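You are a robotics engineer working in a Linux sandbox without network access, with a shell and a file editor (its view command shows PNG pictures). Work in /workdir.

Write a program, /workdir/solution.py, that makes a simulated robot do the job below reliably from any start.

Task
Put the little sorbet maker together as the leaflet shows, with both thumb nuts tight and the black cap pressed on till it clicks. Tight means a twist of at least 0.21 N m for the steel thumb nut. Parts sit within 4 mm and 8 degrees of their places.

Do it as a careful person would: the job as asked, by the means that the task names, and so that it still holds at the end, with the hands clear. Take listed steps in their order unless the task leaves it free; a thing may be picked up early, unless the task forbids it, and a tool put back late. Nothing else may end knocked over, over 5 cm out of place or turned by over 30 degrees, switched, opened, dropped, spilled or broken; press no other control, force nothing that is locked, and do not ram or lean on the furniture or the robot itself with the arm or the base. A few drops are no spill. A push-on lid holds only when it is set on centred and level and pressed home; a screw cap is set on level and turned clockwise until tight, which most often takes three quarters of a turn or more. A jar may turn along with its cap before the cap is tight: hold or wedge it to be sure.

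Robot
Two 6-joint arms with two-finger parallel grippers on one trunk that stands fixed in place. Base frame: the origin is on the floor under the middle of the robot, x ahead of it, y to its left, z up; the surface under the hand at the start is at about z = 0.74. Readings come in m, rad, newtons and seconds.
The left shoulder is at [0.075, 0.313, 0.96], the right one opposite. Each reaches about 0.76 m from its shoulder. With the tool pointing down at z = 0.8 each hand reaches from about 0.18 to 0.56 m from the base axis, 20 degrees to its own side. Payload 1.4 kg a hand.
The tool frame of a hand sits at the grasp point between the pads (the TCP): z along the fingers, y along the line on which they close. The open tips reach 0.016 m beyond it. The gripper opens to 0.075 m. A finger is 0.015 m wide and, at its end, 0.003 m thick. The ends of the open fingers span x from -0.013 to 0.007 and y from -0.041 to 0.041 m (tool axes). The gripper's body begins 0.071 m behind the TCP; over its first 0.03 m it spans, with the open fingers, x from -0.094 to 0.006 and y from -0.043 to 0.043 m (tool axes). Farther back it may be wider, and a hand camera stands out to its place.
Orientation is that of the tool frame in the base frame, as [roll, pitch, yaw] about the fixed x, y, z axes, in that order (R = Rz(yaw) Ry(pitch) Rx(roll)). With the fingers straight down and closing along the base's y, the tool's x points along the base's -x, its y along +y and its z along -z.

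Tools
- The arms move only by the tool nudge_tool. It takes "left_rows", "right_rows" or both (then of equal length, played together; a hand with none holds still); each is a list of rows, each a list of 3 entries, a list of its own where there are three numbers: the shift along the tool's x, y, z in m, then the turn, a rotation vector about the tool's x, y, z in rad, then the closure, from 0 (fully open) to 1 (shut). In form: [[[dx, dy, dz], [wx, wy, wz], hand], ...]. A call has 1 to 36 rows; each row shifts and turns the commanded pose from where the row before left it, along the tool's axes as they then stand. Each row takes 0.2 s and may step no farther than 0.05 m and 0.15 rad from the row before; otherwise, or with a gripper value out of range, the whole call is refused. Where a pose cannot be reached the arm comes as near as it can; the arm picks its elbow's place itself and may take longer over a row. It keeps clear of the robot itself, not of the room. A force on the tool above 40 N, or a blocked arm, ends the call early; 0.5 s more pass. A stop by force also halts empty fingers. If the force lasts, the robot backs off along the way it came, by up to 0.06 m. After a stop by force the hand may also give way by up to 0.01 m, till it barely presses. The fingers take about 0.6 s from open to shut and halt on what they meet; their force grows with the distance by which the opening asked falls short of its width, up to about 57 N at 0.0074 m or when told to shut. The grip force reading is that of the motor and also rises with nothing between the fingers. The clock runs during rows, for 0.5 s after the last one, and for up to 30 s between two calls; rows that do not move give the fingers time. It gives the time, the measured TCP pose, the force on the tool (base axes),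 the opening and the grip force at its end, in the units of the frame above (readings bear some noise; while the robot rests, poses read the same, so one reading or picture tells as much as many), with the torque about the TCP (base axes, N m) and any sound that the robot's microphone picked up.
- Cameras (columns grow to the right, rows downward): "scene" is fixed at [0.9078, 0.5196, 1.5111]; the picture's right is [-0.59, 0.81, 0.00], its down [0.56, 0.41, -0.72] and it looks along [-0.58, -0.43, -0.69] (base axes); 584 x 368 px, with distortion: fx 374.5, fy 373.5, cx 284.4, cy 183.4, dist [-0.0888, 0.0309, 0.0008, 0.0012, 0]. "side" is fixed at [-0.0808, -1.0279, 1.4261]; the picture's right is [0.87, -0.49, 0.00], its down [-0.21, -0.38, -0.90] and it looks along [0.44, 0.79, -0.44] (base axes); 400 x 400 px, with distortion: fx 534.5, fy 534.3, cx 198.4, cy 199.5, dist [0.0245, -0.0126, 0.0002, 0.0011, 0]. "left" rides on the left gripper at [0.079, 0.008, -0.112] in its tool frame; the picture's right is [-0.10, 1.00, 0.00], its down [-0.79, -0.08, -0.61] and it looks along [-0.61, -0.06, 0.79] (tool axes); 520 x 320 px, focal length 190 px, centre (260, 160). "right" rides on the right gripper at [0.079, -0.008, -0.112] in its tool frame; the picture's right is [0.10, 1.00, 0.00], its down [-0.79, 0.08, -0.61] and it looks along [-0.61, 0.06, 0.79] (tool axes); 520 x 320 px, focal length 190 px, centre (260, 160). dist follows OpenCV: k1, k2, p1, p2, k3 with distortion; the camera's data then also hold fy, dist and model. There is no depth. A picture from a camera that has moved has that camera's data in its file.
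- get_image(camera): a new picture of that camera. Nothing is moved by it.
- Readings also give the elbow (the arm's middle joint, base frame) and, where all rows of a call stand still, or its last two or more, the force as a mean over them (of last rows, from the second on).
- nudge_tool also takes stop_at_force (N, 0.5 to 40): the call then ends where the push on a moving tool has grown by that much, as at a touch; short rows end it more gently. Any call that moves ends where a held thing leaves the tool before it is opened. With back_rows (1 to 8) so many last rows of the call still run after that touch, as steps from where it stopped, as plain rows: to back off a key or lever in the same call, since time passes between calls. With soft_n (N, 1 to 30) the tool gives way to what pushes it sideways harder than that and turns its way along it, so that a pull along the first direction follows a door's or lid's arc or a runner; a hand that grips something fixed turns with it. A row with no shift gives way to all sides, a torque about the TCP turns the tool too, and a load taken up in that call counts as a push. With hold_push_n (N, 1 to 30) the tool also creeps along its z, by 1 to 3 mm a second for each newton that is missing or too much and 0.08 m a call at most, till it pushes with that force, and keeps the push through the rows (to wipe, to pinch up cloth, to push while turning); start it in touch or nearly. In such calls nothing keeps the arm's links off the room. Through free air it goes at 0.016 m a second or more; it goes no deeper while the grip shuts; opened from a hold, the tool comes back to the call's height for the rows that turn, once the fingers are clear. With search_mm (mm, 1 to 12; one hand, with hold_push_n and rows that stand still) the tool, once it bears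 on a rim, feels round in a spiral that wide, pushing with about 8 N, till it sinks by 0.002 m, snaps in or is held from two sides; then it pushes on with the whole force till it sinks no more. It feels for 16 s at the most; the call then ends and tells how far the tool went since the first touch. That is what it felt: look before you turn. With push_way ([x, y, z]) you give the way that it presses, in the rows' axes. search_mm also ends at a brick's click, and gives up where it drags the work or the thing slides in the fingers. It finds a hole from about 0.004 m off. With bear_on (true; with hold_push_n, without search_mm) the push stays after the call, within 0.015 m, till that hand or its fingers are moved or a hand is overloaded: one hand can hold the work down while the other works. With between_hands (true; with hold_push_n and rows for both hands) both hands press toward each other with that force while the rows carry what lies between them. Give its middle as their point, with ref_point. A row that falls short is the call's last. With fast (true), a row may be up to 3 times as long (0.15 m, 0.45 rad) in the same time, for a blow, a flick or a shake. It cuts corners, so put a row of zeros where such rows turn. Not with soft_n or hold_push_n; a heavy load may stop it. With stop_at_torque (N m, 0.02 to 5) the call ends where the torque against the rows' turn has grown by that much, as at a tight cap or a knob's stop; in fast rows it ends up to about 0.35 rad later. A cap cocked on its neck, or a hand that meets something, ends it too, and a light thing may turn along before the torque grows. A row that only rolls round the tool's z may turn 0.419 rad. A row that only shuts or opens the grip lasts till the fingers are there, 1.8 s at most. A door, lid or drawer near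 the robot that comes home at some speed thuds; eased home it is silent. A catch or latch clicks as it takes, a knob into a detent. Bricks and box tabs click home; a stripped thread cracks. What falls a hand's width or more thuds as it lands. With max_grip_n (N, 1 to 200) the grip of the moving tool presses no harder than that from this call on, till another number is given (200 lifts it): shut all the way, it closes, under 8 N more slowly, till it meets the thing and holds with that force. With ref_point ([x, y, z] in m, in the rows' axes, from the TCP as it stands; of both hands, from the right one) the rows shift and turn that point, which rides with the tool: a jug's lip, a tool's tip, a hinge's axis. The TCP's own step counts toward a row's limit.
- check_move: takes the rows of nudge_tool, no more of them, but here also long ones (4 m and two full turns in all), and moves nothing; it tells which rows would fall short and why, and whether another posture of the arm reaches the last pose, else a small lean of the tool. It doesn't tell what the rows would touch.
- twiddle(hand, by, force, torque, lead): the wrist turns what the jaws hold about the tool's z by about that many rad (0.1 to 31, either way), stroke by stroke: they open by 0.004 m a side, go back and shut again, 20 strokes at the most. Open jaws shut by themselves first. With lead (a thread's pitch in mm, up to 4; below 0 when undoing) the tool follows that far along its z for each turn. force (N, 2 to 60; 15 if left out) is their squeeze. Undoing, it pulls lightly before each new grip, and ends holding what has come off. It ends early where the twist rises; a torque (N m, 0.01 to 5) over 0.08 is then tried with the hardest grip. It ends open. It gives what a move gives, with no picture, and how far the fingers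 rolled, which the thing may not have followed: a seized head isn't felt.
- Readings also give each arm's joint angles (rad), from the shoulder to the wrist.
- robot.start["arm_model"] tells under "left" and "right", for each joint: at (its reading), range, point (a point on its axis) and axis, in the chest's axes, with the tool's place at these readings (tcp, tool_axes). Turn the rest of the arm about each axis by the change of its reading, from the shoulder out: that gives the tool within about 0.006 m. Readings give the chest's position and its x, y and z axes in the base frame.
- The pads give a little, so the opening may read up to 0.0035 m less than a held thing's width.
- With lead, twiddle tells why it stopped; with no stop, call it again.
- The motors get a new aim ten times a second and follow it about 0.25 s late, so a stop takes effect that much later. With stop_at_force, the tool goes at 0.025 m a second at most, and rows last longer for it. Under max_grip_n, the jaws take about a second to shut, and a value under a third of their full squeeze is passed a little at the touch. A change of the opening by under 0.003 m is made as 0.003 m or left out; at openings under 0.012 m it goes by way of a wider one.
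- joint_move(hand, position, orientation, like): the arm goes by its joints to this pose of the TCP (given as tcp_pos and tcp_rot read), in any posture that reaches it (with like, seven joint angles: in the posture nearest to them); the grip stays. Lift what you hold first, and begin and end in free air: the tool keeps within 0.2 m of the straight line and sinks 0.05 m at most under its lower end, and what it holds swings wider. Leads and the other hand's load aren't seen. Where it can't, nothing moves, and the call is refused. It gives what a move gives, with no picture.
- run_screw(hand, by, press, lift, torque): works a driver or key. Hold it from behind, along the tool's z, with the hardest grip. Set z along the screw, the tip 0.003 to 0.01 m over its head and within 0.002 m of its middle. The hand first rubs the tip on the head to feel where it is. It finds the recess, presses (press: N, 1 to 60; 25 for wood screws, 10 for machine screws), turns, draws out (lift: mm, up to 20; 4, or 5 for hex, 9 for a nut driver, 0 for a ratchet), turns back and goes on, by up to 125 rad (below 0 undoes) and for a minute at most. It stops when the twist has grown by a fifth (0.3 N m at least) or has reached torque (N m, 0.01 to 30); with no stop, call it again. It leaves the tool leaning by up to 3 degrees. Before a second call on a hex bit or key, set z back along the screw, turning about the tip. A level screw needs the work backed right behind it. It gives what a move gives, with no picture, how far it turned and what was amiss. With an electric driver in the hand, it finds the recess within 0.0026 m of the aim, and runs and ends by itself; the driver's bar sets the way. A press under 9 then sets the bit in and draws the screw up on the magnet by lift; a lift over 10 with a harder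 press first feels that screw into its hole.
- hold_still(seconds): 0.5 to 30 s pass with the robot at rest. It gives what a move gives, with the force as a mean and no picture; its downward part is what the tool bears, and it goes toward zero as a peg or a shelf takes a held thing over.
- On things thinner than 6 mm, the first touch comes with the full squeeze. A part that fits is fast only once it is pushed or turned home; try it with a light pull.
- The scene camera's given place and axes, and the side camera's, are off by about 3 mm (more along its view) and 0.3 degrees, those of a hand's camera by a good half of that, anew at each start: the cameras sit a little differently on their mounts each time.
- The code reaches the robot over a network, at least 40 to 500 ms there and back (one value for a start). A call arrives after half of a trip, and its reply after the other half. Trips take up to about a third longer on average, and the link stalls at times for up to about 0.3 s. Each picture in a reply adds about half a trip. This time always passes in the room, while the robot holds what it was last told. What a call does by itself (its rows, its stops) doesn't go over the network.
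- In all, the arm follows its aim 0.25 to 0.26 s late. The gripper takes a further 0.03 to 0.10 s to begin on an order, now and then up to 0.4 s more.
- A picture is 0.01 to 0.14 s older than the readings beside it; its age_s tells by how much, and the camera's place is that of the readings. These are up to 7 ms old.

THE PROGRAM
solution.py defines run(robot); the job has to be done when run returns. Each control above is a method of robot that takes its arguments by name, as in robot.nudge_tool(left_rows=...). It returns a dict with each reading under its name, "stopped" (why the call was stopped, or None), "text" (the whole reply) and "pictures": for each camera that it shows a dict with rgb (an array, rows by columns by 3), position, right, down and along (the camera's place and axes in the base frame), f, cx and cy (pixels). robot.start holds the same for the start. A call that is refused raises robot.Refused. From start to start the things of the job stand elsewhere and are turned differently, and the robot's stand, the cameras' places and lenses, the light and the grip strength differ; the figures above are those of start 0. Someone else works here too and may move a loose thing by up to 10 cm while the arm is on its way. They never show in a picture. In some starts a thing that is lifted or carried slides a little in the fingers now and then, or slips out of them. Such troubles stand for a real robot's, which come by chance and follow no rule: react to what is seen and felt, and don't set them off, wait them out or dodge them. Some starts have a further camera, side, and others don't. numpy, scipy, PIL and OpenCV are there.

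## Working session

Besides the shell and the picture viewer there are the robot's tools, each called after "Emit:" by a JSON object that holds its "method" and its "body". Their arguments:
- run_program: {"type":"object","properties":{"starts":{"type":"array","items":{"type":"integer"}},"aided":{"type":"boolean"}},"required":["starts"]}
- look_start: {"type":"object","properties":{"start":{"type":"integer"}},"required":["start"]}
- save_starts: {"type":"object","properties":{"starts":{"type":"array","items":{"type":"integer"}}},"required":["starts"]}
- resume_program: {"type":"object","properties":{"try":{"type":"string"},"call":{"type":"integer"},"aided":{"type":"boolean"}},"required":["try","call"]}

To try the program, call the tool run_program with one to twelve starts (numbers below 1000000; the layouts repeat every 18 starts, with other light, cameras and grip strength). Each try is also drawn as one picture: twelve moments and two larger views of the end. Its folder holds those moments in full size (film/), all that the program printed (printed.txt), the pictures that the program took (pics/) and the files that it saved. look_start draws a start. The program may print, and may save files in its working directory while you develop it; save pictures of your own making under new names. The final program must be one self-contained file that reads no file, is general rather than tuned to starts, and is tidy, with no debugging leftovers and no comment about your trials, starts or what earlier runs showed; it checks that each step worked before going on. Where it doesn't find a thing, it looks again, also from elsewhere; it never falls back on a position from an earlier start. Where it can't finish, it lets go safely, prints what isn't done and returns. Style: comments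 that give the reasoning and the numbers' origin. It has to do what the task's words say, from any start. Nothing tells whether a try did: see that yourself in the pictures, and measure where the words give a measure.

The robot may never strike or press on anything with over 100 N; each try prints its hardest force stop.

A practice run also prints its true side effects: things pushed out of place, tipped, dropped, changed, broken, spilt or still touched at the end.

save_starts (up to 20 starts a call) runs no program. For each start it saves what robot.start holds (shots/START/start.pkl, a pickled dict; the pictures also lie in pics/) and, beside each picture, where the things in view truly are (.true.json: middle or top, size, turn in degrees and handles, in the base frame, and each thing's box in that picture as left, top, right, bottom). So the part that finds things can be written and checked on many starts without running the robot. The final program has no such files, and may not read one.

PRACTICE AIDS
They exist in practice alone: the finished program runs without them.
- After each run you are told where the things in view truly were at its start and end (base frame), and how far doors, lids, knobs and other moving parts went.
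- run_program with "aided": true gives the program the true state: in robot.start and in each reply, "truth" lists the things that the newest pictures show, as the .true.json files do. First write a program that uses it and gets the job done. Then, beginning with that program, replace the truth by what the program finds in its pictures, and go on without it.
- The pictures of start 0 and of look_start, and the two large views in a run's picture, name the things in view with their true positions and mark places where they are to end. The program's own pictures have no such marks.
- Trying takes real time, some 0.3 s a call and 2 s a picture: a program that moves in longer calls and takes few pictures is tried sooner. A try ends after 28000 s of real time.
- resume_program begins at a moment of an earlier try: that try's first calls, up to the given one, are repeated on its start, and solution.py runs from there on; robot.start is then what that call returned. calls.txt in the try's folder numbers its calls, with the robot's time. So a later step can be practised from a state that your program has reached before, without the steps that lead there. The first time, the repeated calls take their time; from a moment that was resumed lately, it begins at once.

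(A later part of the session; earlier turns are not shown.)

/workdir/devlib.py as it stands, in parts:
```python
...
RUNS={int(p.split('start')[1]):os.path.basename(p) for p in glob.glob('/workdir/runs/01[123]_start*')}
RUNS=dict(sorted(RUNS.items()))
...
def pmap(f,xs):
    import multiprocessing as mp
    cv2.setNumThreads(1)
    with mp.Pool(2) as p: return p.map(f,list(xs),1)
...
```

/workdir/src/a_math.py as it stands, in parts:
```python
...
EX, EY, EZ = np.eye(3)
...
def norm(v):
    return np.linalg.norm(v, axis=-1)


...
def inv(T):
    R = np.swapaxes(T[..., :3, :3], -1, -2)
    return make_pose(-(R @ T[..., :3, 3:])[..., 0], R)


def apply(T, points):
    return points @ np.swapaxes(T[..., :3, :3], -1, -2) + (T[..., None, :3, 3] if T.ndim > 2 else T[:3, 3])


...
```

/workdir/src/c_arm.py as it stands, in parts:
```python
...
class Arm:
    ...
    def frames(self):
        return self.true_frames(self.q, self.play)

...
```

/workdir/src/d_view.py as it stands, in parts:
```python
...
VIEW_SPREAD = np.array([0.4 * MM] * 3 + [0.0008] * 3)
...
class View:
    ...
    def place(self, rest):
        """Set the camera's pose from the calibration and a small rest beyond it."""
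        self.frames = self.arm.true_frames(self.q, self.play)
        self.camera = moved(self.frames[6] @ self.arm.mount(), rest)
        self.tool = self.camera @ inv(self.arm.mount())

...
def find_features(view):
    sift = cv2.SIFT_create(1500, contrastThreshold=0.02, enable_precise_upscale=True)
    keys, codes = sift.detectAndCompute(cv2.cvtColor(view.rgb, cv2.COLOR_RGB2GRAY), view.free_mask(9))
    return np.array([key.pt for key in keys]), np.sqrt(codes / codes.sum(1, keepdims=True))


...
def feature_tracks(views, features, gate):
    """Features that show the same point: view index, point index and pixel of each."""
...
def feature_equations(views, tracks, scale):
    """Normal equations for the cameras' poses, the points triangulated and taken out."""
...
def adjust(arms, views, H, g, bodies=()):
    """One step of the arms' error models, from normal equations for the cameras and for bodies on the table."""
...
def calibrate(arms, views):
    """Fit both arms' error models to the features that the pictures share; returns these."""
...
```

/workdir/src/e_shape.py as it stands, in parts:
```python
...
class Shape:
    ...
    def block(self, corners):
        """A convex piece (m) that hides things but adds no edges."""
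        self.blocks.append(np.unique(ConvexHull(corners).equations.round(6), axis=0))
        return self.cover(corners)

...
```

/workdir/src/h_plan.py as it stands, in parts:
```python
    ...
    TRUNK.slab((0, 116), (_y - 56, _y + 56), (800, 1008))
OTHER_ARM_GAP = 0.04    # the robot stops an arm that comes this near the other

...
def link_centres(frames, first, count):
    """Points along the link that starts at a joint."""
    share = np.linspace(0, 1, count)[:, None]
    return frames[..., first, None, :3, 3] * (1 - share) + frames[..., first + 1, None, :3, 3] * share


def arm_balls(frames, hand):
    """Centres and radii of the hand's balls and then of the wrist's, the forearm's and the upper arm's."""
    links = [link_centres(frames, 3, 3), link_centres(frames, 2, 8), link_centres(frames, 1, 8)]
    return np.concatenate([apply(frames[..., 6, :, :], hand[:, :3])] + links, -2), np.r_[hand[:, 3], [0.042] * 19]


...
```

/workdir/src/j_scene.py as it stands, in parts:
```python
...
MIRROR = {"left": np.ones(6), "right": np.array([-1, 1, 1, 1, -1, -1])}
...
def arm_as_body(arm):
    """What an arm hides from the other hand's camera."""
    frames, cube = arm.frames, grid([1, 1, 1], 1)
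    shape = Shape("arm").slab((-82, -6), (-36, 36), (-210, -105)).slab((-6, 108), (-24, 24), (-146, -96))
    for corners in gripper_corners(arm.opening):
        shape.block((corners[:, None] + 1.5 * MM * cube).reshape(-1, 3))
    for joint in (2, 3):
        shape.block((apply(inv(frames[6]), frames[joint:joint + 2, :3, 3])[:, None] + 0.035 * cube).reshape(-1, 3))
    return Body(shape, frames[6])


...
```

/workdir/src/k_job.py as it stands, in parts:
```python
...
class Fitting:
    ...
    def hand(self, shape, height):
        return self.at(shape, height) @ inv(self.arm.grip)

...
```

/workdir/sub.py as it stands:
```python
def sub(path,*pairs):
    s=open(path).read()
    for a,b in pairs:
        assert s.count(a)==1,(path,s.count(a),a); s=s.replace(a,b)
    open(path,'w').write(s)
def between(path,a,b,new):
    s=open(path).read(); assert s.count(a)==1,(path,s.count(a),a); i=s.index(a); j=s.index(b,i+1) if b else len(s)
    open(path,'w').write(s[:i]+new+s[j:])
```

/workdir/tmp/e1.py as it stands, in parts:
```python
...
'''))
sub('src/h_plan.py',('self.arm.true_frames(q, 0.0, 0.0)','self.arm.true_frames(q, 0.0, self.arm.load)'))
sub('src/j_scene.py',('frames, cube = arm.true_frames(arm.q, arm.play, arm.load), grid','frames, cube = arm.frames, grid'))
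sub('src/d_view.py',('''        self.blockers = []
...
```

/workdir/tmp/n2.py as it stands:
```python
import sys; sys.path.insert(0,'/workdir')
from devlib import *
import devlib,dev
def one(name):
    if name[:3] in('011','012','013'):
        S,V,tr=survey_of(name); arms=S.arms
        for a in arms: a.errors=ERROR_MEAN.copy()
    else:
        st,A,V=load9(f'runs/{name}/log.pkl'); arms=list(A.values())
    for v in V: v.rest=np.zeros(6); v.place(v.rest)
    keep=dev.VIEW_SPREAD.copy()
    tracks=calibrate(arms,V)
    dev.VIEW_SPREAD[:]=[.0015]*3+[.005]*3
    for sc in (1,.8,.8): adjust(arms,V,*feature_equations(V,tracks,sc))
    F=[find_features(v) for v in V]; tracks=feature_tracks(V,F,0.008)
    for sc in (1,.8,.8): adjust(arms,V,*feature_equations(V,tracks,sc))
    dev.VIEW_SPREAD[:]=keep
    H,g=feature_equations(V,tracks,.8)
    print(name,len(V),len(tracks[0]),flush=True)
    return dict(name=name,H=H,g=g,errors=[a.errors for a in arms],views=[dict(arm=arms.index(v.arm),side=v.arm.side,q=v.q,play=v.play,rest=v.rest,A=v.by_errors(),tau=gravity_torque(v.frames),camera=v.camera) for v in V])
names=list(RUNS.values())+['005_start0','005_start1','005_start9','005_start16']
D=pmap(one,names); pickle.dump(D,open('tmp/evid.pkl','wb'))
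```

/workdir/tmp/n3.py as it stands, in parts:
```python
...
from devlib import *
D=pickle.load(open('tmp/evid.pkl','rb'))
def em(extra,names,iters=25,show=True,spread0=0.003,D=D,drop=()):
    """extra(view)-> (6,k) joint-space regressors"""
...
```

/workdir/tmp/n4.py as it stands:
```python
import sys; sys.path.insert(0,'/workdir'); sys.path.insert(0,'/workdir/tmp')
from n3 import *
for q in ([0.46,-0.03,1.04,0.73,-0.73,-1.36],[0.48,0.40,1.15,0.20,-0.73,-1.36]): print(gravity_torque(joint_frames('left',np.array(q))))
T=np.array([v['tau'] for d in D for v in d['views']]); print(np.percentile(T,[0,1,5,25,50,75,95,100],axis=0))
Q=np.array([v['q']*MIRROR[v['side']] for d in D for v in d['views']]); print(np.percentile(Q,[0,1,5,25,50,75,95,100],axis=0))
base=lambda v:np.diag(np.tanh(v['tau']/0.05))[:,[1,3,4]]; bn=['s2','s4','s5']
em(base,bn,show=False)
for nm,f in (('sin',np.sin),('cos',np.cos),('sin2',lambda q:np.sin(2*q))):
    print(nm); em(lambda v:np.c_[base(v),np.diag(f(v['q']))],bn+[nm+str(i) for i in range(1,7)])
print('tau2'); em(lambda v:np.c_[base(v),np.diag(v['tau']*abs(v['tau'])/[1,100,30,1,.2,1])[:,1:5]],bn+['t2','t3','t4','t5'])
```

View /workdir/tmp/a.png

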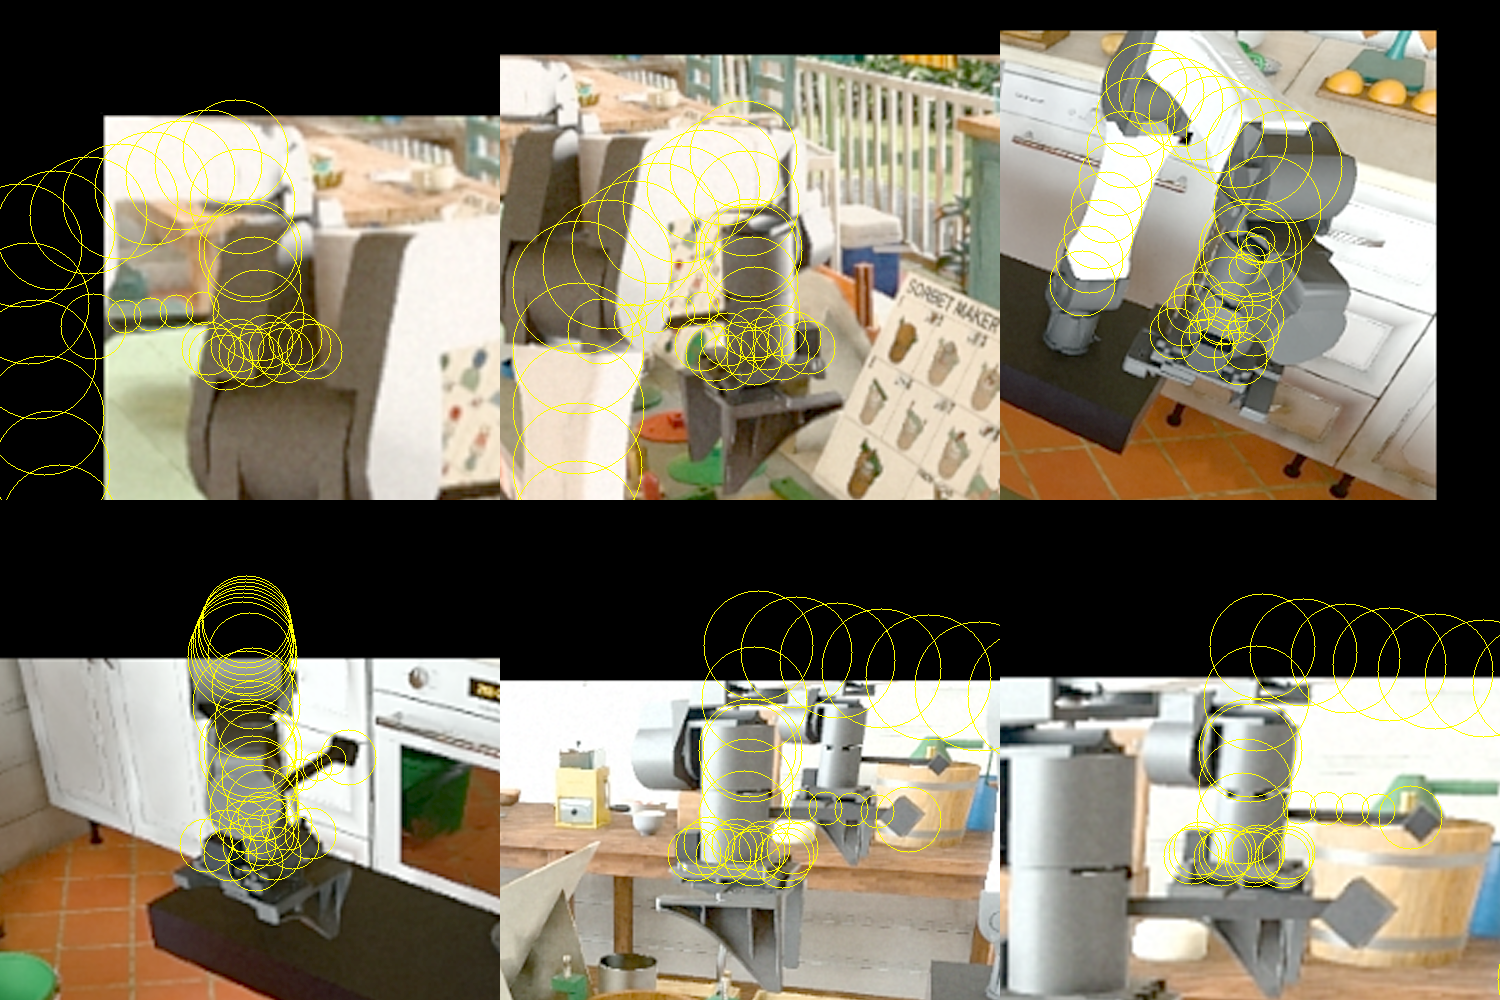

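```bash
cd /workdir && cat tmp/p2.py | head -40; python3 - <<'E'
from sub import *
sub('src/h_plan.py',
('''    links = [link_centres(frames, 3, 3), link_centres(frames, 2, 8), link_centres(frames, 1, 8)]
    return np.concatenate([apply(frames[..., 6, :, :], hand[:, :3])] + links, -2), np.r_[hand[:, 3], [0.042] * 19]''',
'''    links = [apply(frames[..., 4, :, :], WRIST_MOTOR), link_centres(frames, 3, 3), link_centres(frames, 2, 8),
             link_centres(frames, 1, 8)]
    return np.concatenate([apply(frames[..., 6, :, :], hand[:, :3])] + links, -2), np.r_[hand[:, 3], [0.042] * 21]'''),
('''OTHER_ARM_GAP =''','''WRIST_MOTOR = np.outer([0.035, 0.064], EZ)     # the motor of the wrist's yaw stands out along its axis
OTHER_ARM_GAP ='''))
sub('src/j_scene.py',
('''    for joint in (2, 3):
        shape.block((apply(inv(frames[6]), frames[joint:joint + 2, :3, 3])[:, None] + 0.035 * cube).reshape(-1, 3))
''','''    joints = np.vstack([frames[2:5, :3, 3], apply(frames[4], WRIST_MOTOR[1])])
    for link in itertools.pairwise(apply(inv(frames[6]), joints)):
        shape.block((np.array(link)[:, None] + 0.033 * cube).reshape(-1, 3))
'''))
sub('tmp/n2.py',("in('011','012','013')","in('011','012','013','017')"),("    tracks=calibrate(arms,V)\n","    tracks=calibrate(arms,V[:24] if name[:3]=='017' else V)\n    for v in V: v.place(v.rest)\n    if name[:3]=='017':\n        dev.VIEW_SPREAD[:]=[.004]*3+[.01]*3; F=[find_features(v) for v in V]; tracks=feature_tracks(V,F,0.05)\n        for sc in (6,4,3,2,1.5,1,1): adjust(arms,V,*feature_equations(V,tracks,sc))\n"),
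("names=list(RUNS.values())+['005_start0','005_start1','005_start9','005_start16']\nD=pmap(one,names); pickle.dump(D,open('tmp/evid.pkl','wb'))",
 "names=['017_start%d'%s for s in (1,5,9,7)]\nD=pmap(one,names); pickle.dump(D,open('tmp/evid2.pkl','wb'))"))
sub('tmp/n3.py',("D=pickle.load(open('tmp/evid.pkl','rb'))","D=pickle.load(open('tmp/evid.pkl','rb'))+pickle.load(open('tmp/evid2.pkl','rb'))"))
E
time python3 tmp/n2.py && python3 tmp/n4.py
```

```text
import sys; sys.path.insert(0,'/workdir')
from devlib import *
import re
def hand_balls(opening):
    balls=[]
    for z in np.r_[16,11,6,0,-7:-70:-10.3]*MM:
        x0,x1,thick=(np.interp(-z,-FINGER[:,0],FINGER[:,k]) for k in (1,2,3))
        for x in np.linspace(x0,x1,2+int((x1-x0)/0.016)):
            balls+=[[x,s*(opening/2+y),z,0] for y in (0,thick) for s in (1,-1)]
    balls+=[[x,y,-0.087,0.02] for x in np.linspace(-0.078,-0.006,4) for y in (-0.028,0,0.028)]
    balls+=[[-0.044,0,z,0.036] for z in (-0.115,-0.14,-0.166)]
    balls+=[[x,0,-0.125,0.012] for x in (0,0.02,0.04,0.06)]+[[0.084,0,-0.12,0.024]]
    return np.array(balls)
HB=hand_balls(.075)
def balls(h,q):
    F=joint_frames(h,q); O=F[...,:3,3]
    P=[apply(F[...,6,:,:],HB[:,:3])]; R=[HB[:,3]]
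    for a,b,n,r in((3,4,3,.04),(2,3,7,.04),(1,2,7,.04)):
        t=np.linspace(0,1,n)[:,None]; P.append(O[...,a,None,:]*(1-t)+O[...,b,None,:]*t); R.append(np.full(n,r))
    return np.concatenate(P,-2),np.concatenate(R)
log=pickle.load(open('runs/010_start1/log.pkl','rb'))
good=[];bad=[];oa=[];og=[]
for k,(h,path,qo,t) in enumerate(log):
    i=int(re.findall(r'row (\d+):',t)[0])-1 if 'short' in t else 36
    P,R=balls(h,path); P=P*[1,1 if h=='left' else -1,1]
    if 'body' in t: bad.append((P[i],path[i]))
    if i>0: good.append((P[i-1],path[i-1]))
    if k>=450:
        Q,_=balls('left',qo); P,R=balls(h,path); d=lambda p:(norm(p[:,None]-Q)-R-R[:,None]).min()
        if 'other' in t: oa.append(d(P[i]))
        if i>0: og.append(d(P[i-1]))
print('other arm bad',np.sort(np.round(np.array(oa)*1e3)),'good',np.sort(np.round(np.array(og)*1e3))[:12])
G=np.array([g[0] for g in good])[:,:-7];B=np.array([g[0] for g in bad])[:,:-7]; qb=np.array([g[1] for g in bad]); R2=R[:-7]
def clear(P,p):
    xp,zp,yp,px,pr,br,bz=p
    box=norm(np.maximum(np.stack([P[...,0]-xp,P[...,2]-zp,np.abs(P[...,1])-yp],-1),0))
    pole=np.hypot(P[...,0]-px,P[...,1])-pr
    base=norm(np.maximum(np.stack([np.hypot(P[...,0]-.06,np.abs(P[...,1])-.3)-br,P[...,2]-bz],-1),0))
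    return (np.minimum(np.minimum(box,pole),base)-R2).min(-1)
from scipy.optimize import minimize
017_start1 68 8325
017_start5 68 11210
017_start7 68 7834
017_start9 68 11561
[ 0.      3.1733  3.4285 -0.2316  0.3641 -0.0007]
[ 0.      4.3834  1.0704 -0.2448  0.3635 -0.001 ]
[[-0.2085 -1.7539  1.6412 -1.128  -0.4793 -0.0262]
 [-0.1655 -1.5112  2.2703 -0.9334 -0.4265 -0.0258]
 [-0.1337  0.8339  3.159  -0.5253 -0.366  -0.0184]
 [-0.0499  4.4706  4.8789 -0.0603 -0.151  -0.0068]
 [ 0.0009  6.5686  5.2221  0.4399 -0.011  -0.0005]
 [ 0.0505  8.1551  5.674   0.8017  0.1228  0.0062]
 [ 0.1342 10.7602  6.0047  1.1045  0.3542  0.0191]
 [ 0.2441 13.124   6.1944  1.2119  0.476   0.026 ]]
[[-1.2831 -0.8004 -1.0149 -0.3747 -1.1509 -1.8697]
 [-1.1237 -0.7976 -0.9892 -0.1728 -1.0302 -1.7457]
 [-0.8678 -0.5846 -0.9469 -0.1592 -0.7885 -1.4592]
 [-0.6285 -0.1389 -0.2723  0.8266 -0.3536 -0.6856]
 [-0.3033  0.2383  0.0382  1.2425 -0.084   0.048 ]
 [-0.0515  0.4406  0.5756  1.3403  0.2561  0.9797]
 [ 0.8176  0.7259  0.8636  1.3861  0.8539  1.5878]
 [ 1.2017  1.0904  1.3046  1.4412  1.1802  1.8919]]
evidence 11022 rest joints [0.52 0.56 0.16 0.92 0.93 1.71] cart [0.95 0.8 ]
sin
evidence 12073 rest joints [0.5  2.94 1.04 2.63 0.84 1.38] cart [0.93 0.99]
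   offset [ 4.2  0.8 -6.3  1.7 -2.9 -6.9] [ 5.5  5.3  4.6 40.2 22.1 44.9]
   sag [ 0.   1.2  1.1  3.6 15.4 53.6] [ 0.   0.1  0.4  0.2  0.6 11.3]
   scale [ 0.8  1.5 -1.5  3.3  1.  -0. ] [0.3 0.7 1.1 0.5 0.4 0.2]
   foot [  2.9   0.9  -1.   -0.2 -17.    4.3] [10.2  2.2  1.7  1.9  5.3  2.4]
   mount [ 0.2  0.1 -0.2  0.1 -0.3  0.1] [1.3 0.8 1.4 1.6 1.4 6.5]
   s2=4.17±0.21 s4=1.85±0.47 s5=1.37±0.05 sin1=-0.65±0.66 sin2=2.29±0.33 sin3=-2.72±0.49 sin4=0.67±1.26 sin5=0.17±0.48 sin6=-0.21±0.13
cos
evidence 11016 rest joints [0.51 0.6  0.15 0.93 0.93 1.7 ] cart [0.95 0.79]
   offset [ 0.6 -0.7 -2.9  0.8 -3.2 -7.1] [ 5.5  5.5  4.5 40.4 22.2 45. ]
   sag [ 0.   1.   1.5  3.7 14.9 45.4] [0.  0.1 0.4 0.2 0.4 9. ]
   scale [ 0.4 -0.   1.1  0.3  1.8 -0.1] [0.7 0.5 0.3 0.2 0.4 0.2]
   foot [  2.9   0.8  -1.   -0.2 -17.    0.7] [10.3  2.2  1.8  2.1  5.2  2.5]
   mount [ 0.2  0.1 -0.2  0.  -0.2  0.5] [1.3 0.8 1.4 1.7 1.5 6.3]
   s2=3.61±0.35 s4=2.03±0.50 s5=1.39±0.04 cos1=-0.41±0.02 cos2=1.75±0.30 cos3=-2.54±0.03 cos4=0.37±0.33 cos5=0.01±0.22 cos6=-0.22±0.04
sin2
evidence 11017 rest joints [0.52 0.55 0.15 0.93 0.92 1.71] cart [0.95 0.79]
   offset [ 0.6  0.5 -3.5  0.5 -3.2 -6.8] [ 5.5  5.5  4.6 40.5 22.2 45. ]
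   sag [ 0.   0.9  1.3  4.1 14.6 46.6] [0.  0.1 0.4 0.1 0.3 9.2]
   scale [ 0.9 -0.1  0.7 -0.2  2.4 -0.1] [0.6 0.5 0.4 0.3 0.3 0.2]
   foot [  2.9   0.7  -1.   -0.1 -17.    0.6] [10.3  2.2  1.8  2.1  5.2  2.5]
   mount [ 0.2  0.1 -0.2  0.  -0.3  0.2] [1.3 0.8 1.4 1.7 1.5 6.4]
   s2=4.26±0.31 s4=2.06±0.54 s5=1.25±0.02 sin21=-0.39±0.26 sin22=0.25±0.09 sin23=0.18±0.03 sin24=0.13±0.11 sin25=-0.67±0.20 sin26=0.07±0.07
tau2
evidence 11021 rest joints [0.53 0.59 0.16 0.91 0.9  1.7 ] cart [0.95 0.81]
   offset [ 0.6  0.4 -6.8  0.3 -3.2 -6.9] [ 5.5  5.5  4.6 40.5 22.2 45. ]
   sag [ 0.   1.1  2.9  5.6 18.2 47.3] [0.  0.1 0.5 0.1 0.3 8.2]
   scale [ 0.4  0.   0.8 -0.4  1.4 -0.1] [0.7 0.5 0.4 0.1 0.3 0.2]
   foot [  2.9   0.7  -1.   -0.2 -17.    0.7] [10.3  2.2  1.8  2.1  5.2  2.5]
   mount [ 0.2  0.1 -0.3  0.1 -0.3  0.2] [1.3 0.8 1.4 1.7 1.5 6.4]
   s2=4.06±0.35 s4=1.84±0.48 s5=1.03±0.04 t2=-1.27±0.34 t3=-5.28±0.01 t4=-1.31±0.02 t5=-1.97±0.29
real	2m25.270s
user	4m44.146s
sys	0m4.177s
```

```bash
cd /workdir && cat > tmp/n7.py <<'E'
import sys; sys.path.insert(0,'/workdir'); sys.path.insert(0,'/workdir/tmp')
from n3 import *
import n3
base=lambda v:np.diag(np.tanh(v['tau']/0.05))[:,[1,3,4]]; bn=['s2','s4','s5']
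RJ,TH=em(base,bn)
for d,rj in list(zip(D,RJ))[-4:]:
    print(d['name'])
    for i,v in enumerate(d['views']):
        Hi=d['H'][6*i:6*i+6,6*i:6*i+6]; sd=np.sqrt(np.diag(np.linalg.inv(Hi+np.eye(6)*1e3)))
        if norm(v['rest'][:3])>.003 or norm(rj[i,:6])>.003: print(i,v['side'][0],(v['q']*MIRROR[v['side']]).round(2),v['tau'].round(1)[1:5],'rest',(v['rest']*1e3).round(1),'j',(rj[i,:6]*1e3).round(1),'sd %.1f'%(norm(sd[:3])*1e3))
E
python3 tmp/n7.py
```

```text
evidence 11022 rest joints [0.52 0.56 0.16 0.92 0.93 1.71] cart [0.95 0.8 ]
   offset [ 0.6  0.2 -3.4  0.6 -3.2 -6.9] [ 5.5  5.5  4.5 40.5 22.2 45. ]
   sag [ 0.   1.   1.2  4.  14.9 45.4] [0.  0.1 0.4 0.1 0.4 8.5]
   scale [ 0.4 -0.2  0.9 -0.2  1.8 -0.1] [0.7 0.6 0.4 0.3 0.3 0.2]
   foot [  2.9   0.7  -1.   -0.2 -17.    0.7] [10.3  2.2  1.8  2.1  5.2  2.5]
   mount [ 0.2  0.1 -0.3  0.1 -0.3  0.3] [1.3 0.8 1.4 1.7 1.5 6.4]
   s2=4.23±0.31 s4=2.06±0.53 s5=1.38±0.04
017_start1
3 l [-0.56  0.57 -0.54  0.97 -0.43  1.59] [10.3  5.7  0.7  0.2] rest [ 1.8 -3.7 -3.5 -4.2  5.   2. ] j [-0.3  0.4  0.  -0.3 -2.  -3.1] sd 1.0
13 r [-0.44  0.18  0.22  1.27  0.86  0.44] [ 6.3  4.9 -0.1  0.4] rest [-2.1 -1.5 -5.8 -1.8 -3.5  1.6] j [ 0.1  0.3  0.  -0.  -1.2 -0.2] sd 0.7
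16 r [-0.27 -0.46  0.69  0.72  0.39  1.47] [2.1 5.9 0.8 0.2] rest [ 2.5  1.6  1.4 -0.1 -1.2  2.6] j [ 0.2 -0.1 -0.  -0.6 -0.  -1.2] sd 0.6
23 r [ 0.81  0.38 -0.07  1.38 -0.67 -1.47] [ 8.1  4.9 -0.2 -0.4] rest [-0.2  2.  -3.8 -1.3 -2.5 -4.4] j [-0.5 -0.1 -0.  -1.1 -0.3  2.2] sd 1.5
33 l [-0.56  0.15  0.37  1.4   0.45  1.54] [ 5.6  4.3 -0.6 -0.2] rest [ 0.5 -3.5 -2.5  3.8 -2.9  6.4] j [ 0.1  0.4  0.   0.1  0.5 -2.7] sd 0.8
34 l [ 0.04  0.61  0.55  1.04 -0.59  0.78] [ 7.1  2.2 -0.9  0.2] rest [ 3.5 -3.3 -4.   0.7 10.2 -1.5] j [-0.3  0.8  0.   1.4  0.3 -2. ] sd 0.9
36 l [ 0.57  0.47  0.24  1.3  -0.1   1.76] [ 7.7  3.8 -0.7  0. ] rest [  0.5   2.5   0.2  -1.5  -5.6 -10. ] j [-0.4 -0.6 -0.1 -1.5  0.7  6.4] sd 0.6
37 l [-1.09  1.08 -1.01  1.17  0.15  0.25] [12.9  5.4  0.3 -0.1] rest [-3.4  2.9  4.2  2.1  0.6  1.7] j [-0.1 -0.3  0.   1.1  0.3 -0.7] sd 0.4
39 l [-0.08  0.6   0.41  0.96 -0.65 -1.27] [ 7.8  3.1 -0.6  0.3] rest [ -2.    2.   -4.5 -15.  -22.7  -9. ] j [-0.4 -0.8 -0.1 -3.4 -1.1 11. ] sd 0.7
40 l [ 0.76  0.29  0.94  0.44 -1.03 -1.67] [ 5.1  2.6 -0.2  0.5] rest [-0.3 -0.6 -0.3 -5.6  3.7  0.2] j [-0.3  0.6  0.1  1.6 -0.5 -2.8] sd 0.4
43 l [-0.41  0.63  0.38  1.24  0.48 -1.27] [ 7.7  2.7 -1.  -0.2] rest [ 3.7  3.4 -1.6  2.8  3.5  2. ] j [ 0.3  0.1 -0.   0.1  0.3  0.8] sd 0.7
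51 r [ 0.03 -0.29  0.68  0.99  0.24  1.77] [2.8 5.3 0.3 0.1] rest [-2.5 -2.6 -0.   4.9 -2.3 -0.6] j [-0.1 -0.5 -0.  -0.9  1.2  1.6] sd 0.7
52 r [-0.48  0.14  0.83  0.26 -0.34  1.48] [ 5.4  4.3  0.5 -0.1] rest [-2.2 -3.   2.4  0.1  1.2  0.6] j [-0.  -0.   0.   0.3  0.6  0.5] sd 1.3
56 r [-0.54  0.7   0.32  1.43  0.29 -0.86] [ 8.   2.5 -1.1  0.1] rest [ 2.5  3.8 -2.1 -1.8  2.3  0.4] j [ 0.2  0.2 -0.  -0.2 -0.5  0.1] sd 0.7
59 r [ 1.12  0.26  0.65  1.18 -0.99 -1.19] [ 5.6  3.3 -0.6 -0.4] rest [ -2.6   1.2   1.6  -5.4 -12.9   2.7] j [ 0.1 -0.9 -0.1 -1.9  1.9 -8.6] sd 0.6
62 r [ 0.34 -0.12  1.04  0.35  0.13 -0.97] [3.3 4.4 0.4 0. ] rest [-2.5 -2.1  1.4  3.9 -0.9  1.8] j [-0.  -0.2 -0.  -0.1  0.7 -0.6] sd 1.1
63 r [-1.04 -0.09  0.92  0.1  -0.43 -1.86] [ 4.3  5.1  0.9 -0.2] rest [ 1.   2.1 -2.   1.  -2.4 -1.6] j [-0.1  0.1  0.   0.1 -0.2  0.3] sd 1.3
66 r [-0.32  0.32  1.12  0.05  0.81  1.71] [4.6 2.  0.1 0.4] rest [-0.1 -1.9 -2.5 -2.2  4.  -2.1] j [-0.3  0.2  0.   0.2 -0.4  1.2] sd 0.4
67 r [ 0.77  0.45  0.35  1.03 -0.18  1.87] [ 7.6  3.9 -0.4 -0.1] rest [-1.  -2.7  5.7  1.4 -2.4 -0.9] j [-0.2 -0.7 -0.  -0.3  0.5  0.4] sd 1.2
017_start5
14 r [-0.6   0.31  0.04  1.35  0.68  1.42] [ 7.4  5.  -0.1  0.3] rest [-0.7  2.5 -1.4 -3.7 -1.5 -5.4] j [-0.3  0.6  0.   1.  -1.9  2.4] sd 0.4
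16 r [-0.26 -0.47  0.69  0.72  0.38  1.47] [2.  6.  0.9 0.2] rest [-2.3  2.4 -2.6  0.2 -3.6 -1.9] j [-0.1 -0.2  0.  -0.6 -0.7  2.1] sd 0.5
17 r [-0.25 -0.8   0.29  1.31 -0.1   1.42] [-1.5  4.8  1.1 -0. ] rest [ 0.9 -1.8  0.6  7.7 -2.1  0.6] j [ 0.2  0.1 -0.  -0.3  1.8  3.1] sd 0.6
18 r [-0.18 -0.58  0.72  0.73 -0.   -0.34] [ 1.2  6.1  1.  -0. ] rest [ 2.8 -1.4  1.6  0.5 -1.1 -0.3] j [ 0.   0.  -0.  -0.3  0.7  0.6] sd 0.3
23 r [ 0.82  0.39 -0.08  1.39 -0.67 -1.46] [ 8.1  5.  -0.1 -0.4] rest [-2.8  0.2  4.2 -3.1  0.7  2.9] j [ 0.1 -0.2  0.   0.9 -0.7 -0.6] sd 0.6
24 l [-0.05  0.46  0.33  1.13 -0.45  0.99] [ 7.7  4.  -0.4  0.2] rest [-0.7  2.5  5.   5.9  1.8 -6.8] j [-0.3 -0.2  0.   1.   1.6  1.7] sd 0.7
25 l [0.63 0.38 0.5  0.84 0.31 1.77] [ 7.1  4.  -0.1 -0.2] rest [ 1.2  2.6 -2.9 -5.1  2.  -2.1] j [-0.1  0.7  0.   1.3 -0.   2.7] sd 0.9
26 l [ 0.22  0.09  0.92  0.1  -0.21  1.02] [5.1 4.4 0.7 0.1] rest [ 2.3  1.8 -2.3 -4.7 -4.6 -8.1] j [-0.4 -0.2 -0.  -0.8 -1.6  2.7] sd 0.7
33 l [-1.26  1.09 -0.99  1.18  0.23  0.45] [13.1  5.5  0.5 -0.1] rest [-0.6 -1.5  5.1  6.3  0.6  0.8] j [-0.  -0.2  0.   1.3  0.4  0.7] sd 0.5
37 l [-0.66  0.25  0.71  0.46 -0.32 -0.25] [6.2 4.1 0.3 0.2] rest [-6.7 -2.   1.5  3.8 -6.8  4.3] j [ 0.1 -0.5 -0.  -0.8  1.7 -2.2] sd 0.8
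44 l [ 0.16  0.58  0.49  1.17 -0.54 -1.69] [ 7.3  2.7 -0.8  0.2] rest [-0.2 -2.9 -1.8 10.2  1.9 10.2] j [ 0.3 -0.1 -0.  -0.7  0.1 -4.1] sd 0.9
54 r [-1.05  0.34  0.63  1.44  0.85  0.9 ] [ 5.6  2.9 -0.9  0.3] rest [ 1.9 -4.6 -1.6 -4.6  6.5 -2.2] j [-0.4  0.4  0.   0.9  0.6 -1.4] sd 0.4
57 r [-0.53 -0.65  0.81  1.18  0.66  1.65] [0.1 5.5 0.4 0.3] rest [ 1.9 -2.   1.3 -0.1  6.2  0.5] j [-0.1  0.2  0.   0.7  1.1 -0.5] sd 0.4
58 r [0.07 0.25 0.5  1.22 0.26 1.51] [ 5.9  4.  -0.5  0.1] rest [ 1.1  6.   5.6  2.3 -2.8 11.4] j [ 1.  -1.  -0.1 -1.3 -0.6 -5.6] sd 0.4
60 r [ 1.01  0.8   0.22  1.14 -0.64  0.07] [ 9.   2.9 -0.7 -0.3] rest [ 7.1  1.5  0.4 -2.1  5.6  3.7] j [ 1.   0.2 -0.   0.4 -2.6  2.1] sd 0.5
63 r [-0.11  0.12  0.57  1.25  0.13 -1.72] [ 5.1  4.2 -0.4  0. ] rest [ 1.4  4.9 -0.2 -0.2 -0.7 -1.7] j [ 0.3 -0.1 -0.  -0.6 -0.2  0.3] sd 0.6
66 r [-0.04 -0.05  1.26  0.02  0.76  1.42] [2.9 3.5 0.5 0.3] rest [ 2.4  0.8  2.1 -1.8  4.4  1.4] j [ 0.   0.1 -0.   0.4 -0.1 -1.5] sd 0.5
67 r [ 0.72  0.31  0.79  0.09 -0.43  1.75] [ 6.5  4.   0.6 -0.2] rest [-7.1 -2.2 -6.2  4.5 -3.7 -6.2] j [-1.2  0.   0.  -0.9  0.1  6.2] sd 0.6
017_start9
17 r [-0.22 -0.79  0.27  1.32 -0.11  1.43] [-1.4  4.7  1.  -0. ] rest [-1.7  0.4  1.5 -0.  -1.5 -5.4] j [-0.4  0.2  0.   0.8 -1.1  2.7] sd 0.6
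36 l [ 0.14  0.66  0.45  1.34 -0.81  0.68] [ 7.4  2.3 -1.   0.2] rest [-3.3  2.6  4.4  2.1 -0.8 -0.2] j [-0.1 -0.3 -0.   0.   1.2  0.1] sd 1.0
44 l [ 0.24 -0.31  0.89  0.69  0.33  0.61] [ 2.6  5.2  0.4 -0.2] rest [ 0.2  1.8 -2.5 -4.6 -8.6 -3.2] j [-0.3 -0.5 -0.  -1.6 -1.8 -0. ] sd 0.5
46 r [ 0.65  0.5   0.24  1.4   0.19 -0.02] [ 7.7  3.6 -0.8  0.1] rest [ 1.1  0.4 -4.4 -1.6  1.2  1.2] j [ 0.2  0.2 -0.  -0.7 -0.8 -0.3] sd 0.5
51 r [-0.51 -0.24  0.95  0.67  0.27 -1.39] [2.7 4.8 0.2 0.1] rest [-7.3  3.   2.5  1.5 -4.3  6.9] j [ 0.9 -1.  -0.1 -1.8  1.  -3.6] sd 0.5
52 r [ 0.85  0.77 -0.03  1.1  -0.52 -1.65] [10.   4.  -0.4 -0.3] rest [ 4.9  0.8  1.2 -3.1  0.7 -5.9] j [-0.2 -0.5 -0.1 -1.3  0.1  3.8] sd 0.6
53 r [ 0.87  0.28  0.55  0.83 -0.17 -1.87] [ 6.4  4.1 -0.2 -0.1] rest [ 5.6 -0.2  2.9  1.5  5.4 -5.8] j [-0.   0.4  0.   1.7  0.2  4.5] sd 0.6
56 r [-0.33  0.11  0.81  0.75  0.    0.7 ] [ 4.7  3.8 -0.2  0. ] rest [-2.6 -0.3  3.4 -2.4 -2.5 -3.2] j [-0.1 -0.3 -0.  -0.1 -0.6  1.4] sd 1.0
59 r [-0.75  0.22  0.71  1.3   0.9   1.39] [ 5.   3.1 -0.8  0.3] rest [-0.  -2.2 -3.6 -4.5  0.8 -0.5] j [-0.3  0.3  0.   0.5  0.1  0.2] sd 0.4
62 r [-0.19 -0.18  1.2   0.13 -0.2   1.05] [ 2.6  4.2  0.6 -0.1] rest [  0.6   0.1   4.4  10.8 -12.7   9.4] j [ 0.3 -1.3 -0.1 -2.6  1.5 -1.8] sd 1.7
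65 r [ 0.69  0.45  0.39  0.55 -0.46  1.89] [ 8.2  4.4  0.2 -0.2] rest [-2.1  3.5 -3.1 -2.1  8.2 -9. ] j [-0.3  0.5  0.   0.6 -2.4  4.5] sd 1.1
017_start7
3 l [-0.55  0.59 -0.56  0.98 -0.44  1.59] [10.4  5.7  0.7  0.2] rest [ 0.1 -2.7  0.8  2.  -5.2 -3.3] j [-0.3 -0.4 -0.  -1.1  1.4  3.9] sd 1.3
7 l [-0.86  0.74 -0.99  1.38  0.21  0.02] [10.8  5.   0.5 -0.1] rest [-3.   1.4 -0.8  3.7 -1.  -0.7] j [-0.1 -0.2 -0.  -0.1  1.2  1. ] sd 0.4
13 r [-0.44  0.17  0.22  1.28  0.85  0.44] [ 6.5  5.  -0.1  0.4] rest [ 2.3 -1.8  2.9 -0.3  4.2 -1.4] j [-0.5  0.6  0.   1.5  0.6 -1.7] sd 1.6
14 r [-0.6   0.31  0.03  1.36  0.68  1.42] [ 7.6  5.  -0.1  0.4] rest [  0.3   2.6   0.8  13.7 -21.   -6.1] j [ 0.2 -1.5 -0.2 -4.7 -1.4  8.1] sd 5.5
16 r [-0.27 -0.48  0.7   0.72  0.39  1.47] [2.1 6.  0.9 0.2] rest [-2.4  4.3  2.7 -4.2  2.8  0.4] j [ 0.   0.1  0.   1.  -1.  -1.6] sd 0.7
17 r [-0.24 -0.8   0.29  1.31 -0.11  1.42] [-1.3  4.8  1.1 -0. ] rest [ 0.1 -2.5  0.9  8.2 -0.8 -1.6] j [-0.  -0.1 -0.  -0.4  1.1  3.6] sd 0.8
30 l [-0.86  0.43  0.53  0.03 -0.53 -1.19] [8.1 4.5 0.7 0.2] rest [-2.3 -1.   1.7  1.5 -1.7  0.2] j [-0.2 -0.1  0.   0.2  0.5  0.3] sd 0.4
32 l [-0.08  0.36  0.59  1.16  0.25 -1.49] [ 6.1  3.1 -0.8 -0.1] rest [  0.4   2.1   0.5 -15.1   4.1  -4.6] j [-0.   0.  -0.  -0.2 -1.6  3.9] sd 0.7
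48 r [ 0.28  0.11  0.86  0.5  -0.03 -0.29] [ 5.   4.   0.2 -0. ] rest [ 5.7  3.  -2.3 -4.3  5.6 -1.8] j [-0.   0.1 -0.  -0.3 -1.2  2. ] sd 0.6
50 r [-0.89 -0.49  0.85  0.93 -0.46 -1.07] [ 1.5  5.5  0.5 -0.2] rest [-1.2  0.1 -0.   2.7  7.7 -2.8] j [-0.  -0.   0.  -0.   2.3  2.9] sd 0.9
51 r [-0.74  0.32  0.57  1.04  0.49 -1.01] [ 6.4  3.7 -0.4  0.2] rest [ 3.1  2.2 -3.9 -1.6  2.5 -1.8] j [-0.1  0.3  0.   0.   0.2  0.1] sd 1.2
53 r [-0.98  0.83 -0.28  1.36 -0.14 -0.34] [10.8  4.4 -0.4 -0.1] rest [-1.3 -2.   2.2 -1.5 -2.1  8. ] j [ 0.3  0.   0.   0.5 -0.6 -2.2] sd 1.4
58 r [ 0.51  0.13  1.09  0.07 -1.05 -1.  ] [ 4.4  3.3  0.4 -0.4] rest [-3.2 -2.1  0.1 -0.6 -3.8  3.9] j [ 0.1 -0.3 -0.  -0.6  1.2 -2.6] sd 0.6
61 r [-0.77 -0.17  1.08  0.63  0.79  0.79] [2.7 4.1 0.1 0.4] rest [ 3.2 -0.4  2.5 -4.6  7.8  1.9] j [-0.1  0.4  0.   1.   0.6 -2.4] sd 0.7
62 r [-1.19  0.43  0.42  0.13  0.98  1.32] [8.6 4.9 0.7 0.4] rest [ 1.1  0.3  0.9 -4.1 -0.1  0.5] j [ 0.1  0.1  0.   0.5 -0.1 -3.4] sd 0.5
64 r [0.09 0.29 0.84 0.73 0.52 1.34] [ 5.4  3.  -0.3  0.3] rest [-5.5  0.3 -5.1  1.1  0.4  2.6] j [ 0.   0.3  0.1  0.3  0.7 -0.2] sd 1.7
```

```bash
cd /workdir && cat > tmp/n8.py <<'E'
import sys; sys.path.insert(0,'/workdir'); sys.path.insert(0,'/workdir/tmp')
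from n3 import *
base=lambda v:np.diag(np.tanh(v['tau']/0.05))[:,[1,3,4]]; bn=['s2','s4','s5']
em(base,bn,drop=range(12,18))
em(base,bn,drop=list(range(12,18))+[11])
for t2,t4 in ((.05,.01),(.5,.05),(1,.1),(.25,.2)):
    print(t2,t4); em(lambda v:np.diag(np.tanh(v['tau']/[1,t2,t2,t4,t4,t4]))[:,[1,3,4]],bn,drop=range(12,18))
E
python3 tmp/n8.py
```

```text
evidence 11024 rest joints [0.51 0.51 0.16 0.92 0.94 1.75] cart [0.95 0.81]
   offset [ 0.5  0.4 -0.8 -0.5 -3.3 -7.1] [ 5.5  5.6  4.6 40.5 22.2 45. ]
   sag [ 0.   0.8  1.   4.5 11.1 48.1] [ 0.   0.1  0.4  0.1  0.7 10.1]
   scale [ 0.3 -0.   0.1 -0.   0.  -0. ] [0.7 0.  0.1 0.1 0.  0.1]
   foot [  2.9   0.7  -1.    0.  -17.    0.6] [10.3  2.2  1.8  2.1  5.2  2.5]
   mount [ 0.2  0.1 -0.3  0.1 -0.3  0.3] [1.3 0.8 1.4 1.7 1.5 6.3]
   s2=4.97±0.28 s4=1.85±0.59 s5=1.31±0.03
evidence 11045 rest joints [0.54 0.49 0.16 0.84 0.91 1.84] cart [0.95 0.85]
   offset [ 0.5  0.5 -1.2 -0.6 -3.4 -7.1] [ 5.5  5.6  4.6 40.5 22.2 45. ]
   sag [ 0.   0.8  1.1  4.4 11.2  0. ] [0.  0.1 0.5 0.1 0.7 0. ]
   scale [ 0.3 -0.   0.  -0.   0.  -0.1] [0.7 0.  0.1 0.1 0.  0. ]
   foot [  2.9   0.7  -1.    0.1 -17.    0.6] [10.3  2.2  1.8  2.1  5.2  2.5]
   mount [ 0.2  0.1 -0.3  0.  -0.2  0.2] [1.3 0.8 1.4 1.7 1.5 6.2]
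   s2=4.82±0.28 s4=1.90±0.58 s5=1.30±0.03
0.05 0.01
evidence 11039 rest joints [0.46 0.51 0.15 0.94 0.95 1.74] cart [0.95 0.83]
   offset [ 0.5  0.3 -0.7 -0.5 -3.4 -7.1] [ 5.5  5.5  4.6 40.4 22.2 45. ]
   sag [ 0.   0.8  1.   4.7 12.5 48.5] [ 0.   0.1  0.4  0.3  0.8 10.1]
   scale [ 0.3 -0.   0.  -0.1  0.  -0. ] [0.7 0.  0.1 0.1 0.  0.1]
   foot [  2.9   0.7  -1.    0.1 -17.    0.5] [10.3  2.2  1.8  2.   5.2  2.5]
   mount [ 0.2  0.1 -0.3  0.1 -0.3  0.2] [1.3 0.8 1.4 1.7 1.5 6.3]
   s2=5.01±0.25 s4=1.68±0.58 s5=0.94±0.02
0.5 0.05
evidence 11029 rest joints [0.51 0.53 0.16 0.93 0.93 1.74] cart [0.95 0.81]
   offset [ 0.5  0.4 -1.1 -0.5 -3.3 -7. ] [ 5.5  5.5  4.6 40.4 22.2 45. ]
   sag [ 0.   0.8  1.1  4.4 11.  48.3] [ 0.   0.1  0.5  0.1  0.7 10.5]
   scale [ 0.3 -0.   0.1 -0.   0.  -0. ] [0.7 0.  0.1 0.1 0.  0.1]
   foot [  2.9   0.7  -1.    0.  -17.    0.6] [10.3  2.2  1.8  2.1  5.2  2.5]
   mount [ 0.2  0.1 -0.3  0.1 -0.3  0.2] [1.3 0.8 1.4 1.7 1.5 6.3]
   s2=4.95±0.30 s4=1.87±0.59 s5=1.31±0.03
1 0.1
evidence 11028 rest joints [0.52 0.56 0.16 0.93 0.93 1.74] cart [0.95 0.8 ]
   offset [ 0.5  0.5 -1.8 -0.6 -3.3 -7.1] [ 5.5  5.5  4.6 40.5 22.2 45. ]
   sag [ 0.   0.7  1.2  4.   9.7 49.1] [ 0.   0.1  0.5  0.1  0.7 10.7]
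   scale [ 0.3 -0.   0.1 -0.   0.  -0. ] [0.7 0.  0.1 0.1 0.  0.1]
   foot [  2.9   0.7  -1.   -0.  -17.    0.6] [10.3  2.2  1.8  2.1  5.2  2.5]
   mount [ 0.2  0.1 -0.3  0.1 -0.3  0.3] [1.3 0.8 1.4 1.7 1.5 6.2]
   s2=5.28±0.34 s4=2.22±0.58 s5=1.79±0.06
0.25 0.2
evidence 11017 rest joints [0.52 0.51 0.15 0.89 0.96 1.76] cart [0.95 0.8 ]
   offset [ 0.4  0.6 -0.8 -0.7 -3.2 -7.4] [ 5.6  5.6  4.6 40.5 22.1 45. ]
   sag [ 0.   0.8  1.1  3.2  8.2 46.9] [0.  0.1 0.4 0.  0.6 8.9]
   scale [ 0.3 -0.   0.1 -0.   0.  -0. ] [0.6 0.  0.1 0.1 0.  0.1]
   foot [  2.9   0.7  -1.    0.1 -17.    0.5] [10.3  2.2  1.8  2.1  5.2  2.5]
   mount [ 0.2  0.1 -0.4  0.1 -0.2  0.4] [1.3 0.8 1.4 1.7 1.5 6.2]
   s2=4.98±0.33 s4=2.93±0.59 s5=2.70±0.09
```

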